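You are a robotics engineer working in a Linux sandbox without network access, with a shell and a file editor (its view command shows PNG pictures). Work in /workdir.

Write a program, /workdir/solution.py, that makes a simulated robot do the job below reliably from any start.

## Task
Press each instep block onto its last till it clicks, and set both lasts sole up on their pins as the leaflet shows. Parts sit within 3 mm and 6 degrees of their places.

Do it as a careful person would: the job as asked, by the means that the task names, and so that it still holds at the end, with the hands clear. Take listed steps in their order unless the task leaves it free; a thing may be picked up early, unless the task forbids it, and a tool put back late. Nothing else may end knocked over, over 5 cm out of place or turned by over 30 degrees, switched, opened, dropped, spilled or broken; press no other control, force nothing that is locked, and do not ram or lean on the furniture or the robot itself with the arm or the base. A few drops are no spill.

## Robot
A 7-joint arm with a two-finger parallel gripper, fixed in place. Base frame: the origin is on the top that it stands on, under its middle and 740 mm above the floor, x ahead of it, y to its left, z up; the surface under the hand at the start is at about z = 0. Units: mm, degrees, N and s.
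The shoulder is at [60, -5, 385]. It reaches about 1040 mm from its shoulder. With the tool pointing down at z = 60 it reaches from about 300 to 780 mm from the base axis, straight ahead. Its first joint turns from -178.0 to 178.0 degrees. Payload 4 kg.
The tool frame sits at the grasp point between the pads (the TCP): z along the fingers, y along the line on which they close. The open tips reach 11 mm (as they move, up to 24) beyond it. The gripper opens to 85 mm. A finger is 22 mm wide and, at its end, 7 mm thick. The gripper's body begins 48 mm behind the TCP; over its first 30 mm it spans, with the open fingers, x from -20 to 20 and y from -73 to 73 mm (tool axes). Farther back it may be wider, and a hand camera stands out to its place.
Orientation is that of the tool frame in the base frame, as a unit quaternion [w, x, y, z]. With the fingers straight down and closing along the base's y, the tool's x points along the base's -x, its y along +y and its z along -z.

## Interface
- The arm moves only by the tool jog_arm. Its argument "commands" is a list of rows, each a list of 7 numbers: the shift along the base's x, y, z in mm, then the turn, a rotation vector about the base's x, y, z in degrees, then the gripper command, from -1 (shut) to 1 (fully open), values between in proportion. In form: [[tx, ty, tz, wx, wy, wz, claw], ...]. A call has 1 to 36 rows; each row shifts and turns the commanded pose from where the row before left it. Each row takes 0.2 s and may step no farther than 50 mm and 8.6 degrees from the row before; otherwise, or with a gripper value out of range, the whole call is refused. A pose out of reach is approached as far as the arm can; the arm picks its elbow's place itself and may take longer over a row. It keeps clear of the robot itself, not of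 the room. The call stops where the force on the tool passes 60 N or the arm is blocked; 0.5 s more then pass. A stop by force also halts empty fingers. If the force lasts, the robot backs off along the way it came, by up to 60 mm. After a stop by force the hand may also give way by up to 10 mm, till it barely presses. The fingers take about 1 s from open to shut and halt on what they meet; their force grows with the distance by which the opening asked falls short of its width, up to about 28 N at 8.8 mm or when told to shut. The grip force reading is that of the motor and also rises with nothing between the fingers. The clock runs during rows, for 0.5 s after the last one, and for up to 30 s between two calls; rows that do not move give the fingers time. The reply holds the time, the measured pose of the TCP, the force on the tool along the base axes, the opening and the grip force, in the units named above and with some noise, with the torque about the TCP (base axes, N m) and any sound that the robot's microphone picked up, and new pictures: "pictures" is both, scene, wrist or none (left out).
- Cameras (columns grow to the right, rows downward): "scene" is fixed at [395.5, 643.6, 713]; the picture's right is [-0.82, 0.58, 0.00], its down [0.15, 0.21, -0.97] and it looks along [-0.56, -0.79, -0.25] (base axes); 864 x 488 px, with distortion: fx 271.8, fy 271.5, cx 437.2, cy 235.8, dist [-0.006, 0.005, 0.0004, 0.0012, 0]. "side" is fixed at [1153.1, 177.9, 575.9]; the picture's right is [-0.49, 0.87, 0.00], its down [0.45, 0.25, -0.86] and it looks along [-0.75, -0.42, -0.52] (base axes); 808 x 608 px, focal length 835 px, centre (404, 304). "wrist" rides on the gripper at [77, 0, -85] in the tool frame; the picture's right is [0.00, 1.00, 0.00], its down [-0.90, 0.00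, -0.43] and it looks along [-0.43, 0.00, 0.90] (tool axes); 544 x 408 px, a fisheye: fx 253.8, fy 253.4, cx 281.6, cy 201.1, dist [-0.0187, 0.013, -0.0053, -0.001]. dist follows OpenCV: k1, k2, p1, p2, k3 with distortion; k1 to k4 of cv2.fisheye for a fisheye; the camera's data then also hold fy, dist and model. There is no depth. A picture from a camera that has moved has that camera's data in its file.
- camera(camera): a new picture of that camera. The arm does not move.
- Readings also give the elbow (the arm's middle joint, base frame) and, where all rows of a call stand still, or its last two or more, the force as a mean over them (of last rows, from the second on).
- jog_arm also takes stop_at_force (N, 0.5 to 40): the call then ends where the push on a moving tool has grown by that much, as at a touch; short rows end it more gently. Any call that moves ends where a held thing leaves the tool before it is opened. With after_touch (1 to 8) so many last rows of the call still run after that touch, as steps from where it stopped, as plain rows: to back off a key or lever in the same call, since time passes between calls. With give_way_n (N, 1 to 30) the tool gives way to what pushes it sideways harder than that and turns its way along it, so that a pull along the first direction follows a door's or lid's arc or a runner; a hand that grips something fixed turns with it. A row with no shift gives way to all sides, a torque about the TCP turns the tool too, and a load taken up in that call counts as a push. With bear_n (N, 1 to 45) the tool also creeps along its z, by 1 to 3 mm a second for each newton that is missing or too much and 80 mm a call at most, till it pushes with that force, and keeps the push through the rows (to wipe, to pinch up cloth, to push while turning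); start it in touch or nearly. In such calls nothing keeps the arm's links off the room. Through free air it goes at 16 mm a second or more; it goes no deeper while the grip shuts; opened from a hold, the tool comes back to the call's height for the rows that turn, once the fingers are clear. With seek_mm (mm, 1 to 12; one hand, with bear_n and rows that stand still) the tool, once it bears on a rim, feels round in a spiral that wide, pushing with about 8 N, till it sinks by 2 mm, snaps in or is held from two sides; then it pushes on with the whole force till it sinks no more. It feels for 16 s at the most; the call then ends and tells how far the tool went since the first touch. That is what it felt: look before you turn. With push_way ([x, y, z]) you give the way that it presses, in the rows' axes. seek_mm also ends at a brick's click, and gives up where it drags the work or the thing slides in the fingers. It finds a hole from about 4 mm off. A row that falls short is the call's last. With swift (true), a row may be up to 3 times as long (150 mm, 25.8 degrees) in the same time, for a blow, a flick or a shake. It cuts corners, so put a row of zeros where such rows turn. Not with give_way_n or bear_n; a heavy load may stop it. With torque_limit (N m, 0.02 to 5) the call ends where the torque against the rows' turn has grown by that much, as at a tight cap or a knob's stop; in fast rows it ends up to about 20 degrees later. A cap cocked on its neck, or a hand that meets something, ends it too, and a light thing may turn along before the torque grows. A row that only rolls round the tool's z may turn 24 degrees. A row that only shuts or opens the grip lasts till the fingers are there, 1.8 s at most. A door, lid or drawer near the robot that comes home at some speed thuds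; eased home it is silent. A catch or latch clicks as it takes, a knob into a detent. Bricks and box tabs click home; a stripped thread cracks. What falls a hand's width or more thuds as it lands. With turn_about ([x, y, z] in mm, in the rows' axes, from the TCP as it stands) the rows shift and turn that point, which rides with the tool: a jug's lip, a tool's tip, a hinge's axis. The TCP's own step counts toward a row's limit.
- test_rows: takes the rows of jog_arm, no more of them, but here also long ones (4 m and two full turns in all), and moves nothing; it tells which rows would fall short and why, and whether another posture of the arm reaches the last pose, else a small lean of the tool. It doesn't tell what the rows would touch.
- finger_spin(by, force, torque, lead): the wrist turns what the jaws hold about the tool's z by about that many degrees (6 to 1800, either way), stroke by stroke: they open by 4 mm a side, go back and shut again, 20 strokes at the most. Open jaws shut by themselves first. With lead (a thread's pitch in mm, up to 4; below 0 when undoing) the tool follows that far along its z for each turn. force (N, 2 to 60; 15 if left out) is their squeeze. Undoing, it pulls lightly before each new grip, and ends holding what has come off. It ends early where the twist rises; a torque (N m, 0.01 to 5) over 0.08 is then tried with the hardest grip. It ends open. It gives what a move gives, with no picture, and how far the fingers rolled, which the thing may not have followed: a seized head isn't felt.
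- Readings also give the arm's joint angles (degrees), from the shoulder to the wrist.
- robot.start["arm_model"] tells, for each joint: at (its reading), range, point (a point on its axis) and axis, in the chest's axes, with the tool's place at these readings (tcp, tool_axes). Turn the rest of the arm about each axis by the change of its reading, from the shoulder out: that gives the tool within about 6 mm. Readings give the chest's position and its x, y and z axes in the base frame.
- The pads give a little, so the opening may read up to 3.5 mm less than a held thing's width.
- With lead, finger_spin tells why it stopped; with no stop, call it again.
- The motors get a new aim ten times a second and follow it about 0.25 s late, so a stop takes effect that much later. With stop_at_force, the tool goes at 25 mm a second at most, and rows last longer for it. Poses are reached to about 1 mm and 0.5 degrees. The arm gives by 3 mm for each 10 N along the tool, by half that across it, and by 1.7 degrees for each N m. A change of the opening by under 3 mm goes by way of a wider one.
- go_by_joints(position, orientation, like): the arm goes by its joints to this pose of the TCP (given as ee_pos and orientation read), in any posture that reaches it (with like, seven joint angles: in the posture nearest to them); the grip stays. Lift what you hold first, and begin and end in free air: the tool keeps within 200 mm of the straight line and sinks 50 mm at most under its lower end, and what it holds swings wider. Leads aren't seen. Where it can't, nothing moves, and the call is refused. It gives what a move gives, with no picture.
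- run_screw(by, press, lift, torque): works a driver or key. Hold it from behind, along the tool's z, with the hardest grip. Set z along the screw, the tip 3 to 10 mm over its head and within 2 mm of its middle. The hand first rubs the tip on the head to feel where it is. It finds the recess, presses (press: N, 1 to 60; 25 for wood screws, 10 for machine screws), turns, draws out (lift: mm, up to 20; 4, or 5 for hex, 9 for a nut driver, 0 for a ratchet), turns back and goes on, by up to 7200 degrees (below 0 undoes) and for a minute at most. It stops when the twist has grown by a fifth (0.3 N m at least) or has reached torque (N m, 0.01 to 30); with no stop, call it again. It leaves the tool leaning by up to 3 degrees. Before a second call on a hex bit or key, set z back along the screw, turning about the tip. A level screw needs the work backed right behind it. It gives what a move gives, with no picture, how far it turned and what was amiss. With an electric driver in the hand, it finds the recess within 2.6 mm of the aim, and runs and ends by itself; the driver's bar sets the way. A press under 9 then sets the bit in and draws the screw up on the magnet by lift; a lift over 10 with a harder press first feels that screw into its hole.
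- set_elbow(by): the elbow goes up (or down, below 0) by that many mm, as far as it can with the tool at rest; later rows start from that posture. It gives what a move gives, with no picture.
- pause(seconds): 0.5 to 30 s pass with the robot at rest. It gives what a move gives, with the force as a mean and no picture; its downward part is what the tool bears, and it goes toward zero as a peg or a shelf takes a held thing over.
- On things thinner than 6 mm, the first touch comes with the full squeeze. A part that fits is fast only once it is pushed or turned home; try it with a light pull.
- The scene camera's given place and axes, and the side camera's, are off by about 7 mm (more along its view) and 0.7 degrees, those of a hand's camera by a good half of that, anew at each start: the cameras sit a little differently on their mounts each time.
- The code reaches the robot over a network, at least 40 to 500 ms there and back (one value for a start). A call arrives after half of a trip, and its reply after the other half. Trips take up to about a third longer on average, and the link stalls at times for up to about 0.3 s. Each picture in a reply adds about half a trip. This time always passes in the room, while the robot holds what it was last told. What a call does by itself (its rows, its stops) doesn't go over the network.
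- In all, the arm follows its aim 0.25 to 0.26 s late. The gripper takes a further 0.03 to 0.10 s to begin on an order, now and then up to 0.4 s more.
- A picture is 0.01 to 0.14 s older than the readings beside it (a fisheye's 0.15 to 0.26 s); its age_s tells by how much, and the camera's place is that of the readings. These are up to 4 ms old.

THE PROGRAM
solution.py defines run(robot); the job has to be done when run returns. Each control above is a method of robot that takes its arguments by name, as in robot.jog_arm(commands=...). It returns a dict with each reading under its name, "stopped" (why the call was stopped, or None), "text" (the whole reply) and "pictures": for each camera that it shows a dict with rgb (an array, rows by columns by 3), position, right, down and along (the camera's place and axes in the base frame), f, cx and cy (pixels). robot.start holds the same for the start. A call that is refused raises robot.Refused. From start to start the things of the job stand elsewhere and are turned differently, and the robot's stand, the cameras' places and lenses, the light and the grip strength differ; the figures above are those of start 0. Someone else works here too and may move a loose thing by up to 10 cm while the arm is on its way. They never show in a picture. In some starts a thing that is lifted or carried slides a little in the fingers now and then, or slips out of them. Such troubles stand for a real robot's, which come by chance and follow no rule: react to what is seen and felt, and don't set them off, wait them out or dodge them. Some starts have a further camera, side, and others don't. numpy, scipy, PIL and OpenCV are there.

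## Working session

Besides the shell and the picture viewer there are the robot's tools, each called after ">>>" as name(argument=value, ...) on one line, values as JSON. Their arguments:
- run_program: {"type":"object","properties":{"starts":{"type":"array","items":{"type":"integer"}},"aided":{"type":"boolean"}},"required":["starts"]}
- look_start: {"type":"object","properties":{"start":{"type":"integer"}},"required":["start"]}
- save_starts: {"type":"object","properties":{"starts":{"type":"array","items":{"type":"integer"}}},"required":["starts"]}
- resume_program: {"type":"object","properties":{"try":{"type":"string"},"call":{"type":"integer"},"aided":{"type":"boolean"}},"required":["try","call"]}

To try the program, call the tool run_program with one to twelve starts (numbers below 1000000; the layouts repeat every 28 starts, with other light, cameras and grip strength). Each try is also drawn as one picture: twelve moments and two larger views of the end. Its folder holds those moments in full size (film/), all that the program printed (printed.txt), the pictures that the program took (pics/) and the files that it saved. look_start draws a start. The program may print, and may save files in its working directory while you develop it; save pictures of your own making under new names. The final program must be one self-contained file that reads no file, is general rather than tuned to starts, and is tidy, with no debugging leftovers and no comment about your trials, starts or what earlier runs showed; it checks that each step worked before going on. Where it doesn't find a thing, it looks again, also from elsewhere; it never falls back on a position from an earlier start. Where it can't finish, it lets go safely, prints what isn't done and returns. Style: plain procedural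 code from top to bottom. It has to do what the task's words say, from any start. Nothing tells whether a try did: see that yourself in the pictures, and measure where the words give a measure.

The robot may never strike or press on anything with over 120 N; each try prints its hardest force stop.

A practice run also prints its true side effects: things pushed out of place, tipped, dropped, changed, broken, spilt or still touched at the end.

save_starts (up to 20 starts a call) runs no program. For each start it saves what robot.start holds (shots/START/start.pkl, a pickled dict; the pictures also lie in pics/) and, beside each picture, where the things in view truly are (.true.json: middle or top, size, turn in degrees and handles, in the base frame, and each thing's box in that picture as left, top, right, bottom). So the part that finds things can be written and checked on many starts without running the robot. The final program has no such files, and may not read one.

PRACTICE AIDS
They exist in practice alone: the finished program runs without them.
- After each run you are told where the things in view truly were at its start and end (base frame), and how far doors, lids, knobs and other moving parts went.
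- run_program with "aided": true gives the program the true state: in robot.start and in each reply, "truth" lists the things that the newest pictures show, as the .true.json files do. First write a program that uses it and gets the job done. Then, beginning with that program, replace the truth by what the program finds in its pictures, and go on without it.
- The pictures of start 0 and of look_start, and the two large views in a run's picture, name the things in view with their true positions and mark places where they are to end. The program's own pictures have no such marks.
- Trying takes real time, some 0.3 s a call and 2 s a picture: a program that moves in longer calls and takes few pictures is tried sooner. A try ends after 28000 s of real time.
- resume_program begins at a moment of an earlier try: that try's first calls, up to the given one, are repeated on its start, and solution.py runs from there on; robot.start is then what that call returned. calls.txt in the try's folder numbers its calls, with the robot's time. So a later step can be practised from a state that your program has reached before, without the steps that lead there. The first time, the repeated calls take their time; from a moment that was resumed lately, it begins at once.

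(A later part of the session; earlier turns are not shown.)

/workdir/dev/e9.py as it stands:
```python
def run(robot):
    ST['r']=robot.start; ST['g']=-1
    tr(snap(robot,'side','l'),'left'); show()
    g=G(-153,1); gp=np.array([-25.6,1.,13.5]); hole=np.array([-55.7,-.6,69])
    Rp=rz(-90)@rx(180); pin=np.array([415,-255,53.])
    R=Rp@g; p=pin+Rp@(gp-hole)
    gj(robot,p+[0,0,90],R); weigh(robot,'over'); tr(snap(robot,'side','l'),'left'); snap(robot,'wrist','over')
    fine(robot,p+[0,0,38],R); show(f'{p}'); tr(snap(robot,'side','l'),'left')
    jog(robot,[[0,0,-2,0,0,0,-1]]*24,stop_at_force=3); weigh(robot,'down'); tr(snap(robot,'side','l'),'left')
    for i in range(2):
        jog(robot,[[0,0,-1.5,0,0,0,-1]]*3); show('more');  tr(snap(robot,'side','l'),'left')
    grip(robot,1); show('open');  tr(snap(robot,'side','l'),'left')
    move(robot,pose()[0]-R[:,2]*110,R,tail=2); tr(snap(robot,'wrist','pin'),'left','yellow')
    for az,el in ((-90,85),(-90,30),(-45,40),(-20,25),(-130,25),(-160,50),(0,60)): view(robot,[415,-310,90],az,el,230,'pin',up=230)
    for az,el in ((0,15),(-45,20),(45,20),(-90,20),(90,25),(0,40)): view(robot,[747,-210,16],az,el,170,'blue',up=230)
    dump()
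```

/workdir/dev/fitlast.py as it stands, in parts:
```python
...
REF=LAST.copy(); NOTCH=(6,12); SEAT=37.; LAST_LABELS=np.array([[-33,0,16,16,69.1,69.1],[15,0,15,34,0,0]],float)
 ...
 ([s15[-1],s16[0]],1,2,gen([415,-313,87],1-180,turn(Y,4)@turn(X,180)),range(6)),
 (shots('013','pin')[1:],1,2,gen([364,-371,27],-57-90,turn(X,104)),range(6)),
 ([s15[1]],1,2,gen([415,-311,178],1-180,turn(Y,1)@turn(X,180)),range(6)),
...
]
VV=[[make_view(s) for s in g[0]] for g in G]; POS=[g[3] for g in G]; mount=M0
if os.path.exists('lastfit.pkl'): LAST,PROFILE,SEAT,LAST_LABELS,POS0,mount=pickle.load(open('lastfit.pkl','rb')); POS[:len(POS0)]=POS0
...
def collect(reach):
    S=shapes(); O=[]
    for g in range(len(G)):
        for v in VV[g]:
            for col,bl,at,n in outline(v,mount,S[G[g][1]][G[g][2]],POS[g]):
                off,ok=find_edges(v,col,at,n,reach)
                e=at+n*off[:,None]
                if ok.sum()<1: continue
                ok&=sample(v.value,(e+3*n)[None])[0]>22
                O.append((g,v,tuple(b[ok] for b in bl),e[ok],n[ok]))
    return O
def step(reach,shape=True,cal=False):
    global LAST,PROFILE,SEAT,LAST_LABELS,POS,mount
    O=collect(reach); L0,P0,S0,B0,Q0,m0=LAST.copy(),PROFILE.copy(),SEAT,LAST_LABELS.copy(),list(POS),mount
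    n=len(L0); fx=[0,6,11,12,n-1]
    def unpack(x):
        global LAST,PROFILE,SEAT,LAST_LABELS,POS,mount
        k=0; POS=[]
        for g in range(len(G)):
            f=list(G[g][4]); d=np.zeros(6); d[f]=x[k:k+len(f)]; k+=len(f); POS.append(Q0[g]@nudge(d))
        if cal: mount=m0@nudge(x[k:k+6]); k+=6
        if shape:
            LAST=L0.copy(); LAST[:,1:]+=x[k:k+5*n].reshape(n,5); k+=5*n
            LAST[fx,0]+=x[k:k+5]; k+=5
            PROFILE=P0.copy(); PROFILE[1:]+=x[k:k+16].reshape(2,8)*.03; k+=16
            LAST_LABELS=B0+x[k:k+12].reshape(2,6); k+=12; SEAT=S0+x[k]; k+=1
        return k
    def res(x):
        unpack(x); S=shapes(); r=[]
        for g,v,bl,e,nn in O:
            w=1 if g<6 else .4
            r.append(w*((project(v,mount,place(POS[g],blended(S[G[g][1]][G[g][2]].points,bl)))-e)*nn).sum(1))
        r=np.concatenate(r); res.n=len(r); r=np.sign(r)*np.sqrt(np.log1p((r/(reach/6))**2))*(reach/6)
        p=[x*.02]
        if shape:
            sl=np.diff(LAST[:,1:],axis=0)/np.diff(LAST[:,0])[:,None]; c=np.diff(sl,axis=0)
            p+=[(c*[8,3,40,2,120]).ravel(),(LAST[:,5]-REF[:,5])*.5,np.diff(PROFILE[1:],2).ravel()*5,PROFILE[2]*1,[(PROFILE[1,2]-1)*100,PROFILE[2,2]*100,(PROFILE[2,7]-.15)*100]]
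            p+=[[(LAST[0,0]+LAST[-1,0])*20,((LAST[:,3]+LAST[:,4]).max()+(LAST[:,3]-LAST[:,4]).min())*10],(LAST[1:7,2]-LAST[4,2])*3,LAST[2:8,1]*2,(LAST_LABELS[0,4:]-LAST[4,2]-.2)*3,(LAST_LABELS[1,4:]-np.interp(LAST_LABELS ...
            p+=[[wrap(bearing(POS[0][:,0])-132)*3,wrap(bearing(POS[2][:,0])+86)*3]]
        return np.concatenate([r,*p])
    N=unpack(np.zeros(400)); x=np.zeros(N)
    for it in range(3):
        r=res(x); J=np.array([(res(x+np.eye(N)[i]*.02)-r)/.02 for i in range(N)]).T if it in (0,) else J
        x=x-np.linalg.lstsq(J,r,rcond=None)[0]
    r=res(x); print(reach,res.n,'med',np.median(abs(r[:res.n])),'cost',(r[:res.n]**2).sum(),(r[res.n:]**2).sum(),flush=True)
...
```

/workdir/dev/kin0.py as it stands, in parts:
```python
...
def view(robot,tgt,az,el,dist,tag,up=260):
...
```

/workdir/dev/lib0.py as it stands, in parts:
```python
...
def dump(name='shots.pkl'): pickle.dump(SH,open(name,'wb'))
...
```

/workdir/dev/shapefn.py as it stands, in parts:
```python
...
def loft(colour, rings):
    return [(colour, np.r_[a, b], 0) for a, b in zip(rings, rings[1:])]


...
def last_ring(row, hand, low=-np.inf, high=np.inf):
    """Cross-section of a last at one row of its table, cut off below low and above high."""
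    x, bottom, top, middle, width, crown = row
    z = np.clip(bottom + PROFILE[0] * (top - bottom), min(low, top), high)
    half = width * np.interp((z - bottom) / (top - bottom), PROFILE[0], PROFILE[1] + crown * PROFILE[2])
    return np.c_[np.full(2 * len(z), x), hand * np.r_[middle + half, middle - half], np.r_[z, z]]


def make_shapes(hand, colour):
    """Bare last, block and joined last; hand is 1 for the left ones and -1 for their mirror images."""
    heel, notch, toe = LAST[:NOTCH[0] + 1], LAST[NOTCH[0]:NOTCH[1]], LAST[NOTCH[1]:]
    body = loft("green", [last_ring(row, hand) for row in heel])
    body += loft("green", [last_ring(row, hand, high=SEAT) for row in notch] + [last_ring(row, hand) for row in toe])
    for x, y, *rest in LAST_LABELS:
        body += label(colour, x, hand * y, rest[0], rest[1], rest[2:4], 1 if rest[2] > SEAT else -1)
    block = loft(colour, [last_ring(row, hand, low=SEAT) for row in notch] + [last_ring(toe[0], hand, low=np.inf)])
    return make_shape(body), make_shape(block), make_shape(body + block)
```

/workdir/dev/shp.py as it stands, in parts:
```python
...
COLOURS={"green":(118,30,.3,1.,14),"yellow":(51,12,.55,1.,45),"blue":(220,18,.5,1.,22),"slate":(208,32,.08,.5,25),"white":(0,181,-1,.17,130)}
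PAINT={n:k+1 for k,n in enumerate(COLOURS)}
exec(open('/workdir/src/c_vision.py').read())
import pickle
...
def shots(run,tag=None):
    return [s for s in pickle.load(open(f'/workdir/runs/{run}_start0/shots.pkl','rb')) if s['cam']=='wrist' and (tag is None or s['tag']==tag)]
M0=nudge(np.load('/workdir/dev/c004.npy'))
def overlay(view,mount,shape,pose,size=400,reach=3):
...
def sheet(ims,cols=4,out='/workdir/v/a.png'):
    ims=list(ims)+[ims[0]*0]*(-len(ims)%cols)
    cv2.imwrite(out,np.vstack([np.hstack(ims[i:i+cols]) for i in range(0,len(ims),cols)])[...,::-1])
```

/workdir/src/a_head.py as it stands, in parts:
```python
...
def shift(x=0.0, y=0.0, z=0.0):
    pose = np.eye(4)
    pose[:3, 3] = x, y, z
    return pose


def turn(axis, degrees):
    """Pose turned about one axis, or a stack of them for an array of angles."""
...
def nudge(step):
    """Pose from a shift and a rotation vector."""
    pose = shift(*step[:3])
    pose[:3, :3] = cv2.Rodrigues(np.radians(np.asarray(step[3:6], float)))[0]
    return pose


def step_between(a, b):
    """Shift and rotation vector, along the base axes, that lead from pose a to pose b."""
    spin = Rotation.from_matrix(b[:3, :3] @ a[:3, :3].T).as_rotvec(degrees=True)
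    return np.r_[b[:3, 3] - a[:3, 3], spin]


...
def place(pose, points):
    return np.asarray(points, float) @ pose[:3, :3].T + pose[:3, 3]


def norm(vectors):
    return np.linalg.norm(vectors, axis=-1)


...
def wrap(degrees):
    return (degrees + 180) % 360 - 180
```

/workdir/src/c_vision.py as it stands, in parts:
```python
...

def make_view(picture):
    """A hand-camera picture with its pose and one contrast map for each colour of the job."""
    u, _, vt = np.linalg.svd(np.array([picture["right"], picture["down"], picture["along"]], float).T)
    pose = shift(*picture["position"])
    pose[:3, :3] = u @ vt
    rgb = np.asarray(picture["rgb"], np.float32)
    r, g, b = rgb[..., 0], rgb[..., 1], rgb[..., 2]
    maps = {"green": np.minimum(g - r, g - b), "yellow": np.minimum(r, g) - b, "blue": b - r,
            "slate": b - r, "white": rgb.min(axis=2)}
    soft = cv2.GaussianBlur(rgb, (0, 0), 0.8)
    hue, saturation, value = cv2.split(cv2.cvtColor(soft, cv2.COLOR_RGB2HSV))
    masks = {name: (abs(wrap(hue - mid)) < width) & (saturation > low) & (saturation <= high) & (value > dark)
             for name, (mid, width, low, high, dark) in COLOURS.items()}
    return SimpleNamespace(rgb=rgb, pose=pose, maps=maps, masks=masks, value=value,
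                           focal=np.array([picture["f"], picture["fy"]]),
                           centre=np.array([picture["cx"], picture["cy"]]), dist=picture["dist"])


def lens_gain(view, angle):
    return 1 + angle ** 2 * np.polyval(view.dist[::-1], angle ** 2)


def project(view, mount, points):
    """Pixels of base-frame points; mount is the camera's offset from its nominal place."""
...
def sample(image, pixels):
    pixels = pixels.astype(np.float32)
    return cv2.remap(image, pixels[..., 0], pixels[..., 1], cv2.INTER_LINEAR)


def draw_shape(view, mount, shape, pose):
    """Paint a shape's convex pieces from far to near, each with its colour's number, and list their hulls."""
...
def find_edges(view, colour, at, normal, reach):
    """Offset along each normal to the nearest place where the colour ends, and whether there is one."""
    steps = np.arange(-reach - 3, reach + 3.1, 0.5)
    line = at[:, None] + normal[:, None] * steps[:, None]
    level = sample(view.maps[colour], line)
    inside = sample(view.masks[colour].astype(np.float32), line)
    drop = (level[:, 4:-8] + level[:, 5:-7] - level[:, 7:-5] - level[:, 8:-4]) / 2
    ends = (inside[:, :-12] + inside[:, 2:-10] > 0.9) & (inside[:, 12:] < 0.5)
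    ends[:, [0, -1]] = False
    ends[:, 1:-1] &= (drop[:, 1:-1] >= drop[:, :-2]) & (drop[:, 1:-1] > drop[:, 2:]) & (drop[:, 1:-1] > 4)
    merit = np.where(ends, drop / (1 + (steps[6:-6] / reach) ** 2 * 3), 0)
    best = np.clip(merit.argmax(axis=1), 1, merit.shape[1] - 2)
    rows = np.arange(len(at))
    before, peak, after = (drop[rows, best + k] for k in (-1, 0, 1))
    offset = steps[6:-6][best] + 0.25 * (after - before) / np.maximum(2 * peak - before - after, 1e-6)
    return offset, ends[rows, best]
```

View /workdir/v/a.png

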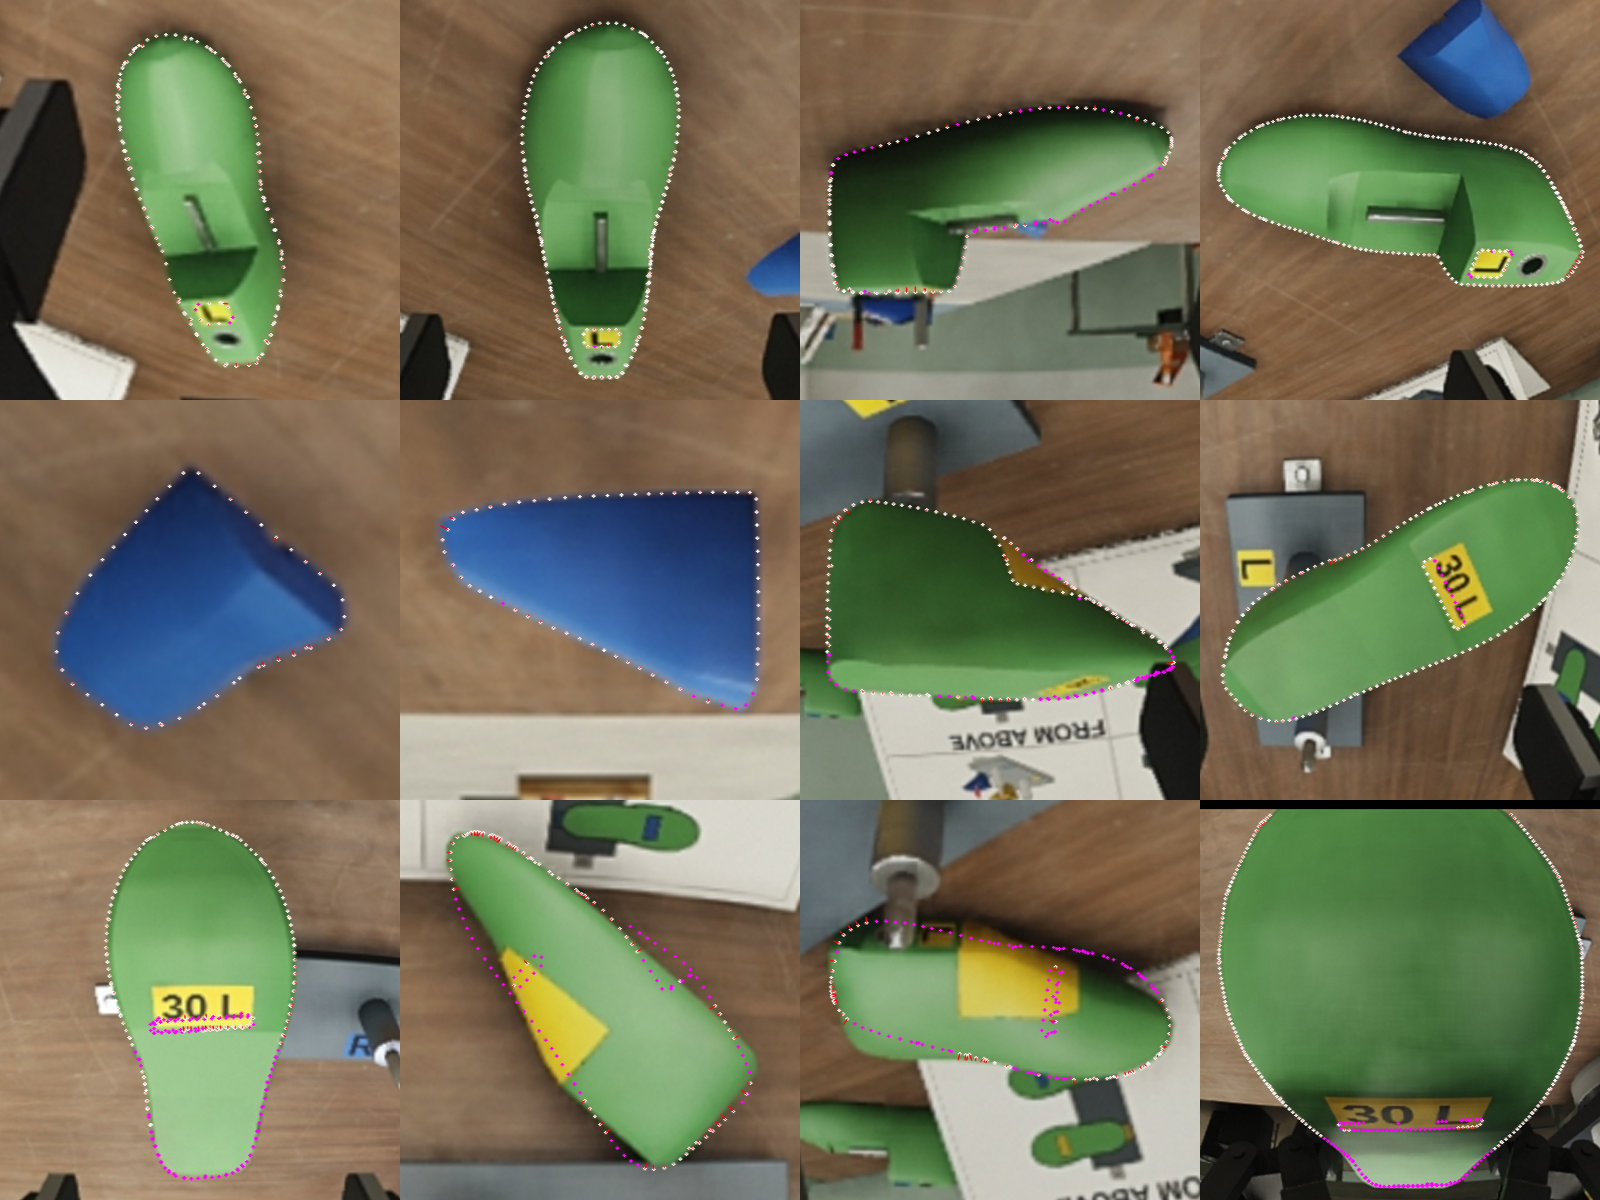

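```bash
cd /workdir/dev; cat > col.py <<'E'
exec(open('/workdir/dev/shp.py').read()); exec(open('/workdir/dev/shapefn.py').read())
import json
LAST,PROFILE,SEAT,LAST_LABELS,_,_=pickle.load(open('lastfit.pkl','rb')); NOTCH=(6,12)
S={1:make_shapes(1,'yellow'),-1:make_shapes(-1,'blue')}
ims=[]
for k in range(28):
    s=pickle.load(open(f'../shots/{k}/start.pkl','rb')); v=make_view(s['pictures']['wrist']); T=json.load(open(f'../shots/{k}/pics/000_wrist.true.json'))['things']
    hsv=cv2.cvtColor(cv2.GaussianBlur(v.rgb,(0,0),.8),cv2.COLOR_RGB2HSV); out=f'{k:2d}'
    A={}
    for t in T:
        n=t['name']; p=shift(*t['centre'][:2],0)@turn(Z,t['yaw']+90)
        if n.endswith(' last'): sh=S[1 if n[0]=='l' else -1][0]; c='green'
        elif 'block' in n: c=n.split()[0]; sh=S[1 if c=='yellow' else -1][1]; p=p@shift(-6,0,-37)
        else: continue
        cv,_,_=draw_shape(v,np.eye(4),sh,p); m=cv2.erode((cv==PAINT[c]).astype(np.uint8),np.ones((7,7)))>0
        m&=abs(wrap(hsv[...,0]-COLOURS[c][0]))<(35 if c!='yellow' else 14); m&=hsv[...,1]>.12
        if m.sum()>20: A.setdefault(c,[]).append(hsv[m])
    m=(abs(wrap(hsv[...,0]-22))<25)&(hsv[...,1]>.15)&(hsv[...,2]>50); A['wood']=[hsv[m]]
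    for c in ('green','yellow','blue','wood'):
        if c in A:
            q=np.percentile(np.concatenate(A[c]),[3,50,97],axis=0); out+=f' {c[0]}:H%3d %3d %3d S%.2f %.2f %.2f V%3d %3d'%(*q[:,0],*q[:,1],*q[:2,2])
        else: out+=' '*41
    print(out); ims.append(cv2.resize(s['pictures']['wrist']['rgb'],(272,204),interpolation=cv2.INTER_AREA))
sheet(ims,cols=6)
E
python3 col.py
```

```text
 0 g:H103 107 113 S0.19 0.38 0.56 V 69 157 y:H 50  51  52 S0.71 0.77 0.83 V200 222 b:H213 215 219 S0.62 0.71 0.75 V102 151 w:H 26  29  40 S0.28 0.36 0.48 V 54 124
 1 g:H120 126 137 S0.24 0.39 0.50 V 68 168                                          b:H213 214 218 S0.56 0.70 0.76 V147 204 w:H 29  32  35 S0.18 0.24 0.37 V 84 134
 2 g:H113 115 118 S0.18 0.39 0.47 V101 214                                          b:H211 217 223 S0.58 0.70 0.74 V136 224 w:H 23  25  28 S0.23 0.30 0.42 V112 191
 3 g:H113 115 118 S0.22 0.36 0.51 V 80 180                                          b:H210 215 224 S0.16 0.53 0.71 V 33 180 w:H 23  26  37 S0.19 0.29 0.42 V 60 146
 4 g:H 99 105 111 S0.29 0.43 0.55 V 84 159 y:H 38  48  50 S0.70 0.77 0.84 V110 241 b:H216 219 223 S0.49 0.69 0.72 V103 153 w:H 22  24  33 S0.28 0.41 0.50 V 60 129
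 5 g:H 98 109 118 S0.16 0.39 0.51 V 74 177                                          b:H212 214 221 S0.33 0.56 0.72 V176 230 w:H 23  26  29 S0.26 0.32 0.45 V103 171
 6 g:H104 117 119 S0.25 0.40 0.49 V 54 162                                          b:H214 215 227 S0.40 0.69 0.76 V104 205 w:H 18  22  34 S0.19 0.29 0.40 V 62 142
 7 g:H116 128 143 S0.20 0.37 0.48 V 90 170                                          b:H213 218 224 S0.68 0.75 0.79 V119 177 w:H 19  26  41 S0.16 0.23 0.34 V 69 154
 8 g:H104 108 113 S0.22 0.36 0.52 V 97 210 y:H 48  58  60 S0.47 0.58 0.82 V235 254 b:H211 216 227 S0.37 0.56 0.71 V 51 218 w:H 22  25  33 S0.24 0.32 0.46 V 67 163
 9 g:H112 118 121 S0.21 0.38 0.52 V 61 150 y:H 48  51  52 S0.62 0.70 0.84 V167 220 b:H214 222 225 S0.58 0.65 0.72 V 64  87 w:H 24  27  42 S0.21 0.28 0.40 V 63 129
10 g:H121 126 133 S0.18 0.40 0.47 V110 182                                          b:H209 210 215 S0.54 0.64 0.72 V176 231 w:H 26  29  33 S0.17 0.24 0.37 V 96 160
11 g:H108 116 122 S0.22 0.35 0.55 V  0 221 y:H 41  55  60 S0.61 0.76 0.83 V153 254                                          w:H 21  24  27 S0.24 0.32 0.42 V 81 162
12 g:H 94 106 110 S0.21 0.38 0.56 V 75 182 y:H 48  55  58 S0.55 0.69 0.82 V218 254 b:H210 212 218 S0.49 0.58 0.68 V139 213 w:H 26  29  38 S0.22 0.34 0.48 V102 182
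13 g:H106 117 123 S0.23 0.36 0.50 V 75 182 y:H 42  53  56 S0.50 0.69 0.82 V177 254 b:H213 214 216 S0.40 0.46 0.60 V215 250 w:H 22  25  28 S0.24 0.32 0.43 V 82 148
14 g:H 92 101 105 S0.20 0.38 0.55 V 66 165                                          b:H212 214 224 S0.39 0.59 0.68 V 55 188 w:H 22  24  34 S0.16 0.39 0.52 V 75 150
15 g:H118 122 127 S0.17 0.37 0.49 V126 206                                                                                   w:H 21  25  37 S0.15 0.26 0.37 V 90 180
16 g:H107 118 121 S0.24 0.36 0.50 V 82 177 y:H 39  48  50 S0.68 0.80 0.84 V 90 172 b:H190 213 217 S0.13 0.26 0.56 V 34  57 w:H 25  28  43 S0.17 0.28 0.42 V 81 142
17 g:H125 132 142 S0.33 0.44 0.56 V 82 160 y:H 51  57  59 S0.57 0.72 0.82 V113 180 b:H212 215 225 S0.70 0.75 0.82 V 75 202 w:H 29  33  39 S0.16 0.23 0.32 V 81 121
18 g:H112 117 123 S0.18 0.41 0.50 V 64 162                                          b:H211 213 220 S0.52 0.62 0.74 V 77 214 w:H 25  27  37 S0.22 0.30 0.42 V 83 144
19 g:H109 112 116 S0.23 0.42 0.48 V106 177                                          b:H216 218 226 S0.16 0.66 0.71 V 30 187 w:H 22  25  36 S0.23 0.33 0.45 V 61 148
20 g:H111 114 117 S0.23 0.39 0.50 V 83 149 y:H 48  51  53 S0.45 0.73 0.80 V130 225                                          w:H 23  27  35 S0.18 0.26 0.42 V 62 131
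21 g:H105 110 113 S0.25 0.39 0.51 V 56 172 y:H 40  50  51 S0.75 0.80 0.87 V123 234 b:H216 220 235 S0.40 0.71 0.73 V 71 130 w:H 23  25  34 S0.27 0.36 0.48 V 76 142
22 g:H100 109 113 S0.24 0.44 0.50 V 55 142                                          b:H217 221 243 S0.32 0.71 0.74 V 73 114 w:H 22  24  30 S0.27 0.37 0.48 V 76 133
23 g:H106 112 115 S0.29 0.43 0.52 V 81 153 y:H 44  48  51 S0.74 0.81 0.86 V149 180 b:H214 215 229 S0.32 0.63 0.72 V124 190 w:H 26  29  41 S0.26 0.40 0.48 V 78 122
24 g:H108 113 118 S0.19 0.34 0.50 V 83 176                                          b:H211 214 219 S0.50 0.61 0.69 V 76 187 w:H 27  29  31 S0.24 0.32 0.43 V 93 159
25 g:H118 127 138 S0.15 0.31 0.41 V 24 223                                          b:H202 205 211 S0.33 0.49 0.57 V217 254 w:H 20  24  38 S0.15 0.22 0.34 V 86 192
26 g:H106 109 115 S0.28 0.43 0.51 V 78 154                                          b:H211 215 220 S0.67 0.71 0.73 V119 155 w:H 28  32  42 S0.24 0.32 0.46 V 64 140
27 g:H104 112 119 S0.24 0.39 0.71 V  0 130                                                                                   w:H 22  24  26 S0.27 0.36 0.47 V 62 108
```

View /workdir/v/a.png

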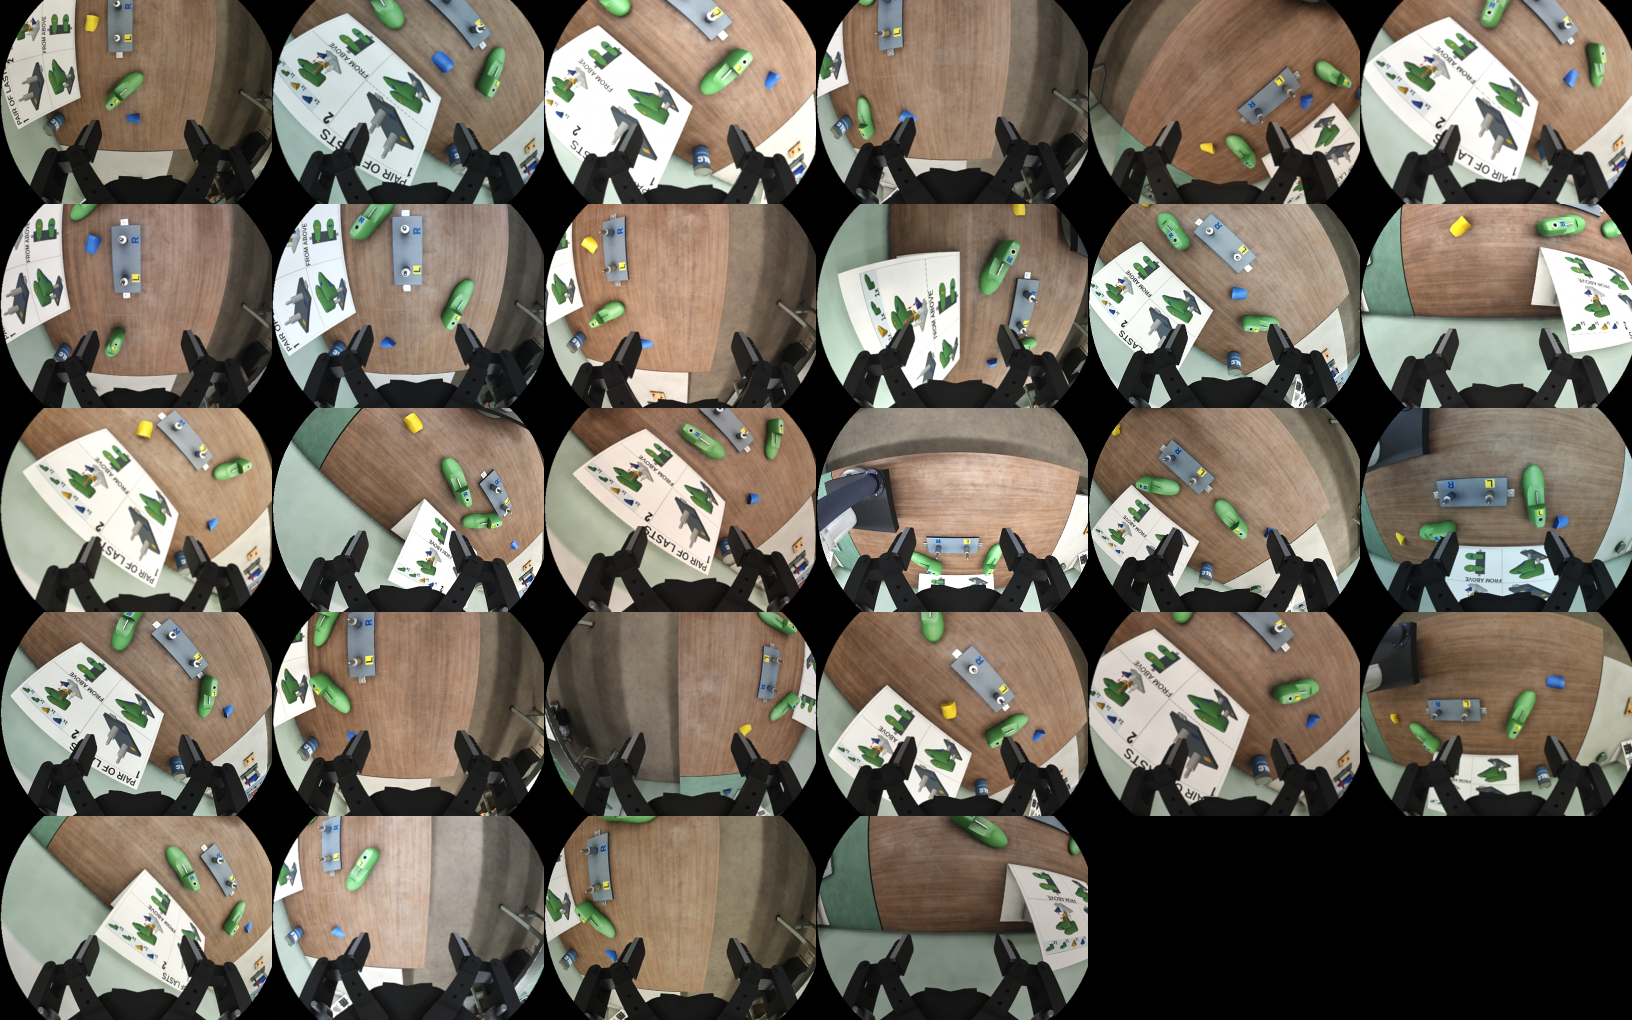

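```bash
cd /workdir; python3 - <<'E'
s=open('src/c_vision.py').read()
a=s.index('def make_view'); b=s.index('def lens_gain')
s=s[:a]+'''def colour_masks(rgb):
    hue, saturation, value = cv2.split(cv2.cvtColor(cv2.GaussianBlur(rgb, (0, 0), 0.7), cv2.COLOR_RGB2HSV))
    return value, {name: (abs(wrap(hue - mid)) < width) & (saturation > low) & (saturation <= high) & (value > dark)
                   for name, (mid, width, low, high, dark) in COLOURS.items()}


def white_balance(picture):
    """Channel gains that give the wooden bench its usual tint."""
    rgb = np.asarray(picture["rgb"], np.float32)
    wood = rgb[colour_masks(rgb)[1]["wood"]]
    if len(wood) < 3000:
        return np.ones(3, np.float32)
    return np.float32(WOOD_TINT / np.median(wood / wood[:, 1:2], axis=0))


def make_view(picture, gains):
    """A hand-camera picture with its pose, and a mask and a contrast map for each colour of the job."""
    u, _, vt = np.linalg.svd(np.array([picture["right"], picture["down"], picture["along"]], float).T)
    pose = shift(*picture["position"])
    pose[:3, :3] = u @ vt
    rgb = np.asarray(picture["rgb"], np.float32) * gains
    r, g, b = cv2.split(rgb)
    maps = {"green": np.minimum(g - r, g - b), "yellow": np.minimum(r, g) - b, "blue": b - r,
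            "slate": b - r, "white": rgb.min(axis=2)}
    value, masks = colour_masks(rgb)
    return SimpleNamespace(rgb=rgb, pose=pose, maps=maps, masks=masks, value=value,
                           focal=np.array([picture["f"], picture["fy"]]),
                           centre=np.array([picture["cx"], picture["cy"]]), dist=picture["dist"])


'''+s[b:]
s=s.replace('''    ends[:, [0, -1]] = False
''','''    bright = sample(view.value, line)
    ends &= bright[:, 12:] > np.maximum(0.3 * bright[:, :-12], 25)
    ends[:, [0, -1]] = False
''')
open('src/c_vision.py','w').write(s)
s=open('dev/shp.py').read()
import re
s=re.sub(r'COLOURS=.*\n','COLOURS={"green":(113,28,.17,1.,14),"yellow":(51,14,.48,1.,45),"blue":(216,18,.42,1.,22),"slate":(212,35,.08,.42,25),"white":(0,181,-1,.17,130),"wood":(25,14,.17,.56,45)}; WOOD_TINT=np.array([1.21,1,.84])\n',s)
s+='''G0=white_balance(pickle.load(open('/workdir/shots/0/start.pkl','rb'))['pictures']['wrist'])\n'''
open('dev/shp.py','w').write(s)
s=open('dev/fitlast.py').read()
s=s.replace("make_view(s)","make_view(s,G0)").replace("turn(X,104)","turn(X,-104)").replace("                ok&=sample(v.value,(e+3*n)[None])[0]>22\n","")
s=s.replace("[(PROFILE[1,2]-1)*100,PROFILE[2,2]*100,(PROFILE[2,7]-.15)*100]","[(PROFILE[1,2]-1)*1e4,PROFILE[2,2]*1e4,(PROFILE[2,7]-1)*1e4,PROFILE[1,7]*1e4]").replace("c*[8,3,40,2,120]","c*[8,3,40,2,500]").replace("(LAST[:,5]-REF[:,5])*.5,","(LAST[:,5]-.45)*.5,")
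s=s.replace("LAST[:,1:]+=x[k:k+5*n].reshape(n,5)","LAST[:,1:]+=x[k:k+5*n].reshape(n,5)*[1,1,1,1,.05]").replace(" if it in (0,) else J","").replace("range(3):\n        r=res","range(2):\n        r=res")
open('dev/fitlast.py','w').write(s)
E
cd dev; python3 - <<'E'
exec(open('/workdir/dev/shp.py').read())
L,P,S,B,POS,m=pickle.load(open('lastfit.pkl','rb')); print(G0)
w=P[1,2]+L[:,5]*P[2,2]; top=(P[1,7]+L[:,5]*P[2,7])/w; mean=(P[1]+3*P[2])/(P[1,2]+3*P[2,2])
L[:,4]*=w; L[:,5]=top; P[2]=[0,0,0,0.02,.12,.35,.7,1]; P[1]=mean-P[2]*mean[7]; B[1]=[22.5,-.5,16,38,-.3,-.3]
pickle.dump((L,P,S,B,POS[:5],m),open('lastfit.pkl','wb'))
E
time python3 fitlast.py p14 p10 p8 p6 s5 s4 s3 c3 c3
```

```text
[0.98 1.   1.08]
14 7185 med 0.33358328415621874 cost 5628.7096344126985 0.10895598556127309
10 7296 med 0.3172077421990712 cost 3260.0999925414485 0.008819023261976611
8 7247 med 0.3034194004686303 cost 2455.4977459701468 0.00013841173032466819
6 7217 med 0.2923017578894939 cost 1866.9700380408144 0.00025975371916226256
5 7198 med 0.23642082445437496 cost 1194.1028445904556 125.18300317918938
4 7245 med 0.22108808062263918 cost 926.870071195834 110.76263958418924
3 7252 med 0.20800852050050322 cost 706.4985090150692 95.1188676199041
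3 7352 med 0.208807823736962 cost 724.7532632275563 86.11301254049421
3 7347 med 0.21207729716442605 cost 731.0455127404357 87.86166614826588
[[-89.69   1.44  63.77  -0.81  13.85   0.44]
 [-87.     0.97  67.22  -0.72  17.25   0.45]
 [-81.     0.08  69.31  -0.52  22.35   0.47]
 [-72.    -0.16  68.92  -0.32  25.82   0.49]
 [-58.    -0.09  68.89  -0.17  27.53   0.5 ]
 [-40.     0.04  69.1    0.24  27.99   0.49]
 [-24.83   0.    69.19   0.94  28.22   0.42]
 [-15.    -0.06  66.44   1.37  28.66   0.35]
 [ -4.    -0.06  59.97   1.53  29.9    0.28]
 [  8.     0.02  54.8    1.21  31.87   0.24]
 [ 19.     0.34  49.19   0.69  33.6    0.24]
 [ 32.81   0.15  41.89  -0.1   34.2    0.24]
 [ 33.08   0.15  41.73  -0.12  34.18   0.24]
 [ 47.     0.64  34.6   -0.93  33.06   0.24]
 [ 58.     1.69  31.29  -1.51  30.62   0.24]
 [ 68.     3.03  27.93  -1.95  27.01   0.25]
 [ 77.     5.12  24.62  -2.42  21.85   0.25]
 [ 85.     7.35  20.21  -3.06  13.92   0.26]
 [ 89.67   8.76  13.71  -3.48   3.33   0.26]]
[[ 0.    0.07  0.2   0.36  0.53  0.7   0.86  1.  ]
 [ 0.92  1.    1.    0.96  0.85  0.66  0.39 -0.  ]
 [-0.08 -0.08 -0.    0.    0.1   0.31  0.61  1.  ]]
37.025581881025005
[[-35.74  -0.53  16.74  16.47  69.5   69.52]
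 [ 23.45  -0.51  18.59  36.79  -0.03   0.25]]
[-3.42  2.38 -3.04  0.07  0.44  0.04]
[ 604.49 -239.55   34.5 ] 132.3369178358527 [0. 0. 1.]
[ 674.39 -229.01   34.5 ] 131.49041651167826 [0. 0. 1.]
[ 747.9  -205.63   -2.5 ] -85.98840299223491 [0. 0. 1.]
[ 443.45 -308.02   91.11] -61.62408217637114 [-0.04  0.08 -1.  ]
[ 415.45 -314.62   87.03] -89.08647648527563 [ 0.    0.05 -1.  ]
[ 364.51 -372.1    27.46] -39.548871877238156 [ 0.63  0.75 -0.22]
[ 415.12 -312.3   179.74] -88.88513083846904 [-0.02 -0.01 -1.  ]
[ 415.06 -311.08  178.46] -89.80831210023895 [-0.02  0.04 -1.  ]
real	0m57.000s
user	0m58.053s
sys	0m1.380s
```

View /workdir/v/a.png

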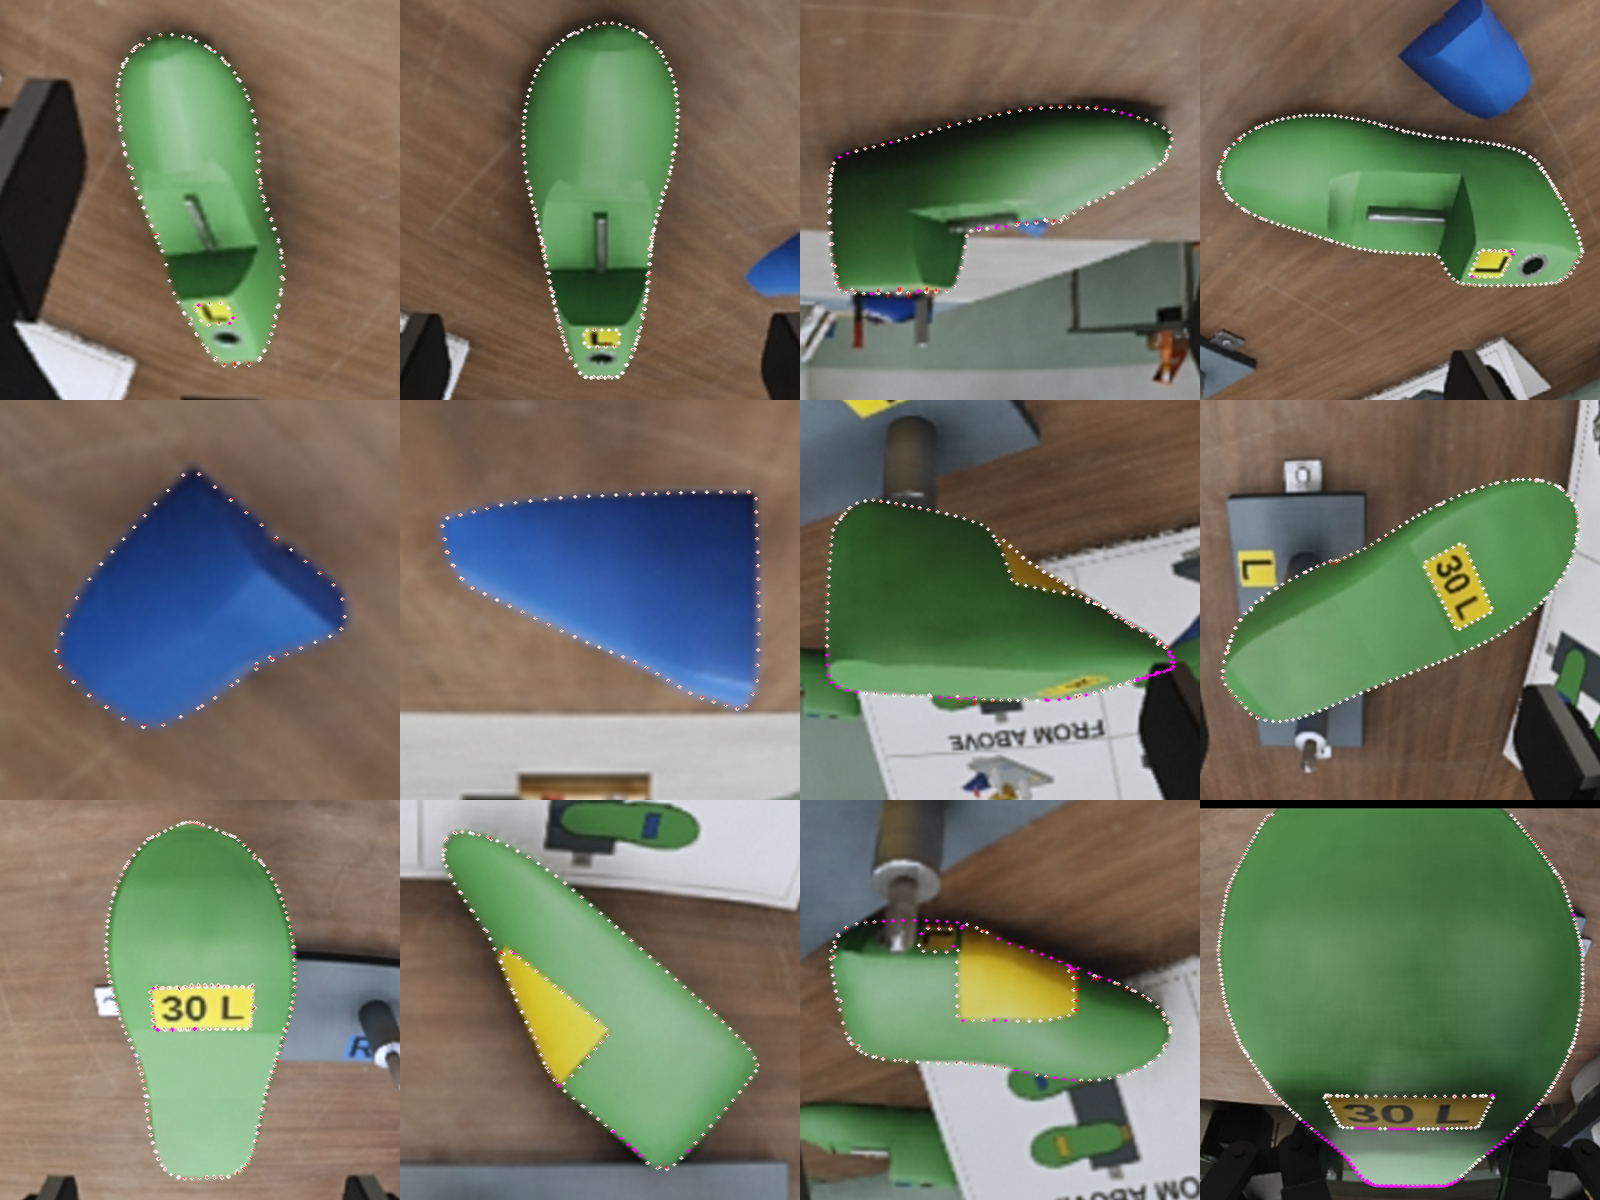

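```bash
cd /workdir/dev; cat > cal2.py <<'E'
exec(open('/workdir/dev/shp.py').read())
import time
def grain(view,mount,centre,half=200):
    g=np.arange(-half,half,1.); P=np.dstack([*np.meshgrid(g+centre[0],g+centre[1]),np.zeros((len(g),len(g)))])
    uv=project(view,mount,P); im=sample(np.log(view.rgb.sum(2)+10),uv)
    ok=(sample(cv2.blur(view.masks['wood'].astype(np.float32),(5,5)),uv)>.9)&(norm(P-view.pose[:3,3])<min(420,2.2*view.pose[2,3]))&(norm(uv-view.centre)<260)
    return cv2.GaussianBlur(im,(0,0),1.)-cv2.GaussianBlur(im,(0,0),5),cv2.erode(ok.astype(np.uint8),np.ones((47,47)),borderValue=0),P
def ground(view,mount,uv):
    flat=(uv-view.centre)/view.focal; r=a=norm(flat)+1e-9
    for _ in range(5): a=r/lens_gain(view,a)
    C=view.pose@mount; ray=np.c_[flat*(np.sin(a)/r)[:,None],np.cos(a)]@C[:3,:3].T
    return C[:3,3]-ray*(C[2,3]/ray[:,2:])
def cal(V,centres,m):
  for w in (12,3):
    M=[]
    for c in centres:
        O=[grain(v,m,c) for v in V]; h=16
        for i in range(len(V)):
            for j in range(i):
                both=O[i][1]&O[j][1]; L=[]
                for y,x in np.argwhere(both[::24,::24])*24:
                    if min(x,y)<h+w or max(x,y)>399-h-w: continue
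                    r=cv2.matchTemplate(O[j][0][y-h-w:y+h+w+1,x-h-w:x+h+w+1],O[i][0][y-h:y+h+1,x-h:x+h+1],cv2.TM_CCOEFF_NORMED)
                    _,q,_,(a,b)=cv2.minMaxLoc(r)
                    if q<.6 or min(a,b)==0 or max(a,b)==2*w: continue
                    p=r[b-1:b+2,a-1:a+2]; H=-np.array([[p[1,0]-2*q+p[1,2],(p[0,0]+p[2,2]-p[0,2]-p[2,0])/4],[0,p[0,1]-2*q+p[2,1]]]); H[1,0]=H[0,1]
                    if np.linalg.eigvalsh(H)[0]<.003: continue
                    d=np.linalg.solve(H,[(p[1,2]-p[1,0])/2,(p[2,1]-p[0,1])/2]); P=O[i][2][y,x]
                    L.append([*project(V[i],m,P),*project(V[j],m,P+[a-w+d[0],b-w+d[1],0]),*np.linalg.cholesky(H/.1).ravel()])
                if L: M.append((i,j,np.array(L)))
    def res(x):
        mm=nudge(x); return np.concatenate([np.einsum('ni,nij->nj',(ground(V[i],mm,L[:,:2])-ground(V[j],mm,L[:,2:4]))[:,:2],L[:,4:].reshape(-1,2,2)).ravel() for i,j,L in M])
    r=least_squares(res,step_between(np.eye(4),m),loss='cauchy',f_scale=.3,max_nfev=20); m=nudge(r.x)
  print(len(V),len(r.fun)//2,r.x,np.median(abs(r.fun)).round(3)); return m
if __name__=='__main__':
  for name,S,c in (('last',shots('004','last'),[[606,-241]]),('blue',shots('004','blue'),[[747,-210]]),('stand',shots('004','stand'),[[355,-200]]),('rest',shots('013','pin')+shots('014')+shots('016'),[[400,-220],[680,-220]]),('s4',shots('004','stand')[::3],[[355,-200]])):
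    print(name,end=' '); cal([make_view(s,G0) for s in S],c,np.eye(4))
  for s in shots('004','stand'): print(s['position'],s['along'],s['right'])
E
time python3 cal2.py
```

```text
last 12 3061 [-2.26  1.58 -2.19 -0.12  0.18 -0.05] 0.167
blue 12 4408 [-2.72  1.35 -2.52 -0.21  0.26 -0.08] 0.228
stand 12 4279 [-2.12  1.47 -2.14 -0.15  0.17  0.17] 0.188
rest 22 8115 [-2.86  1.01 -1.94 -0.25  0.29  0.02] 0.231
s4 4 412 [-2.14  1.07 -2.81 -0.23  0.16  0.  ] 0.152
[ 389.4 -128.3  263.7] [ 0.   -0.43 -0.9 ] [ 1.  0. -0.]
[ 392.2 -238.2  289.3] [-0.01 -0.01 -1.  ] [ 1.    0.   -0.01]
[ 310.  -160.3  266. ] [ 0.3 -0.3 -0.9] [ 0.71  0.71 -0.  ]
[ 390.  -237.2  289.7] [ 0.   -0.01 -1.  ] [ 0.71  0.7  -0.  ]
[ 278.2 -239.   264.2] [ 0.43 -0.   -0.9 ] [ 0.01  1.   -0.  ]
[ 387.1 -239.7  289.7] [ 0.01  0.   -1.  ] [-0.  1.  0.]
[ 313.1 -317.   264.4] [ 0.3   0.3  -0.91] [-0.71  0.7   0.  ]
[ 388.6 -241.7  290.3] [ 0.01  0.01 -1.  ] [-0.71  0.71 -0.  ]
[ 391.4 -351.1  266.2] [-0.    0.43 -0.9 ] [-1. -0. -0.]
[ 390.2 -241.4  287.6] [-0.    0.01 -1.  ] [-1.    0.01  0.  ]
[ 467.8 -317.5  265.2] [-0.3  0.3 -0.9] [-0.71 -0.71  0.  ]
[ 393.4 -240.1  288.8] [-0.01  0.01 -1.  ] [-0.71 -0.71  0.  ]
real	1m20.381s
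user	1m25.744s
sys	0m2.518s
```

```bash
cd /workdir/dev; python3 - <<'E'
exec(open('/workdir/dev/shp.py').read())
np.save('c004.npy',np.array([-2.45,1.35,-2.2,-.18,.22,0,0]))
L,P,S,B,POS,m=pickle.load(open('lastfit.pkl','rb'))
L=np.delete(L,12,0); L[11,0]=33; L[7,0]=-17; L[8,0]=-6; L[9,0]=7; L[10,0]=20
pickle.dump((L,P,S,B,POS,nudge([-2.45,1.35,-2.2,-.18,.22,0])),open('lastfit.pkl','wb'))
s=open('shapefn.py').read()
s=s.replace("LAST[NOTCH[0]:NOTCH[1]], LAST","LAST[NOTCH[0]:NOTCH[1] + 1], LAST").replace('''[last_ring(row, hand, high=SEAT) for row in notch] + [last_ring(row, hand) for row in toe])''','''[last_ring(row, hand, high=SEAT) for row in notch])
    body += loft("green", [last_ring(row, hand) for row in toe])''').replace(" + [last_ring(toe[0], hand, low=np.inf)])",")").replace("min(low, top), high","low, high")
open('shapefn.py','w').write(s)
s=open('fitlast.py').read().replace("NOTCH=(6,12)","NOTCH=(6,11)").replace("fx=[0,6,11,12,n-1]","fx=[0,6,11,n-1]").replace("LAST[fx,0]+=x[k:k+5]; k+=5","LAST[fx,0]+=x[k:k+4]; k+=4")
open('fitlast.py','w').write(s)
E
python3 fitlast.py s4 s3 s3 s3 | tail -36
cat > hole.py <<'E'
exec(open('/workdir/dev/fitlast.py').read().split("def collect")[0])
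ims=[]
def orth(v,T,c,h,res=.1):
    g=np.arange(-h,h,res); P=np.dstack([*np.meshgrid(g+c[0],g+c[1]),np.full((len(g),len(g)),c[2])])
    return sample(v.rgb,project(v,mount,place(T,P))),P
for i,v in enumerate(VV[0][:12]):
    im,P=orth(v,POS[0],[-57,0,69.],12)
    m=(im[...,1]<50)&(norm(P[...,:2]-[-57,0])<9); print(P[m].mean(0)[:2],(2*np.sqrt(m.sum()/np.pi)*.1).round(1),end=' ')
print()
V=[make_view(s,G0) for s in shots('004','stand')]
for z in (56,):
  for x in (415,295):
    for i in (1,3,5,7,0,4,8,10):
        im,P=orth(V[i],np.eye(4),[x,-255,z],20,.2); im=im.clip(0,255).astype(np.uint8); cv2.circle(im,(100,100),60,(255,0,0),1); ims.append(im)
A=np.median([orth(v,np.eye(4),[355,-255,12],133.3,1/3)[0] for v in V],axis=0)[200:600].clip(0,255).astype(np.uint8)
B=np.median([orth(v,POS[0],[0,0,42.],100,1/4)[0] for v in VV[0][:12]],axis=0)[200:600].clip(0,255).astype(np.uint8); B[200,::4]=255
cv2.imwrite('/workdir/v/a.png',np.vstack([np.hstack(ims[:8]),np.hstack(ims[8:]),np.hstack([A[:,:800],B])])[...,::-1])
E
python3 hole.py
```

```text
3 6840 med 0.2003649992784055 cost 635.7063129061845 90.65310131470156
3 7004 med 0.19516854969461495 cost 635.8861029272728 90.66841768590501
3 7001 med 0.19732439130878493 cost 634.1443291320928 91.74700506407868
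[[-90.55   2.62  61.92  -0.62  12.05   0.44]
 [-87.     1.55  67.08  -0.53  17.24   0.45]
 [-81.     0.2   69.09  -0.39  22.25   0.48]
 [-72.    -0.14  68.53  -0.25  25.66   0.5 ]
 [-58.    -0.05  68.56  -0.11  27.44   0.5 ]
 [-40.     0.07  68.81   0.3   27.87   0.49]
 [-25.01   0.06  68.81   0.94  28.11   0.42]
 [-17.     0.03  66.69   1.32  28.48   0.36]
 [ -6.    -0.07  60.73   1.55  29.49   0.29]
 [  7.     0.02  54.81   1.22  31.65   0.24]
 [ 20.     0.44  48.43   0.57  33.6    0.22]
 [ 32.49   0.2   42.02  -0.15  34.01   0.22]
 [ 47.     0.63  34.74  -1.01  32.84   0.21]
 [ 58.     1.72  31.41  -1.6   30.29   0.21]
 [ 68.     3.07  28.03  -2.04  26.6    0.22]
 [ 77.     5.11  24.52  -2.52  21.28   0.23]
 [ 85.     7.45  19.6   -3.19  12.94   0.24]
 [ 90.55   9.46  11.55  -3.68  -1.26   0.24]]
[[ 0.    0.07  0.2   0.36  0.53  0.7   0.86  1.  ]
 [ 0.93  1.    1.    0.96  0.85  0.66  0.39 -0.  ]
 [-0.09 -0.08 -0.   -0.01  0.1   0.3   0.61  1.  ]]
36.81913483144667
[[-35.99  -0.43  16.68  16.45  69.12  69.1 ]
 [ 23.08  -0.53  18.5   36.59  -0.     0.27]]
[-2.45  1.35 -2.2  -0.18  0.22  0.  ]
[ 604.24 -239.29   34.5 ] 132.3899749844334 [0. 0. 1.]
[ 674.05 -228.85   34.5 ] 131.4054946944328 [0. 0. 1.]
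[ 747.84 -205.85   -2.5 ] -86.23146595296275 [0. 0. 1.]
[ 443.6  -308.23   90.95] -61.71693841645873 [-0.04  0.08 -1.  ]
[ 415.11 -314.55   86.97] -89.20125064300673 [ 0.    0.06 -1.  ]
[ 365.08 -371.77   27.8 ] -39.56298712885876 [ 0.63  0.75 -0.22]
[ 414.61 -312.68  178.93] -89.16693654166261 [-0.02 -0.01 -1.  ]
[ 414.51 -311.4   177.64] -90.03968683089752 [-0.01  0.05 -1.  ]
[-58.43  -0.85] 5.7 [-58.66  -0.86] 6.1 [-58.52  -0.91] 9.1 [-58.33  -0.47] 9.4 [-58.4   -0.51] 8.8 [-58.73  -0.59] 9.6 [-58.43  -0.74] 9.4 [-58.25  -0.56] 9.5 [-58.43  -0.7 ] 9.8 [-58.35  -0.51] 9.5 [-58.66  -0.32] 9.8 [-58.58  -0.26] 9.5 
```

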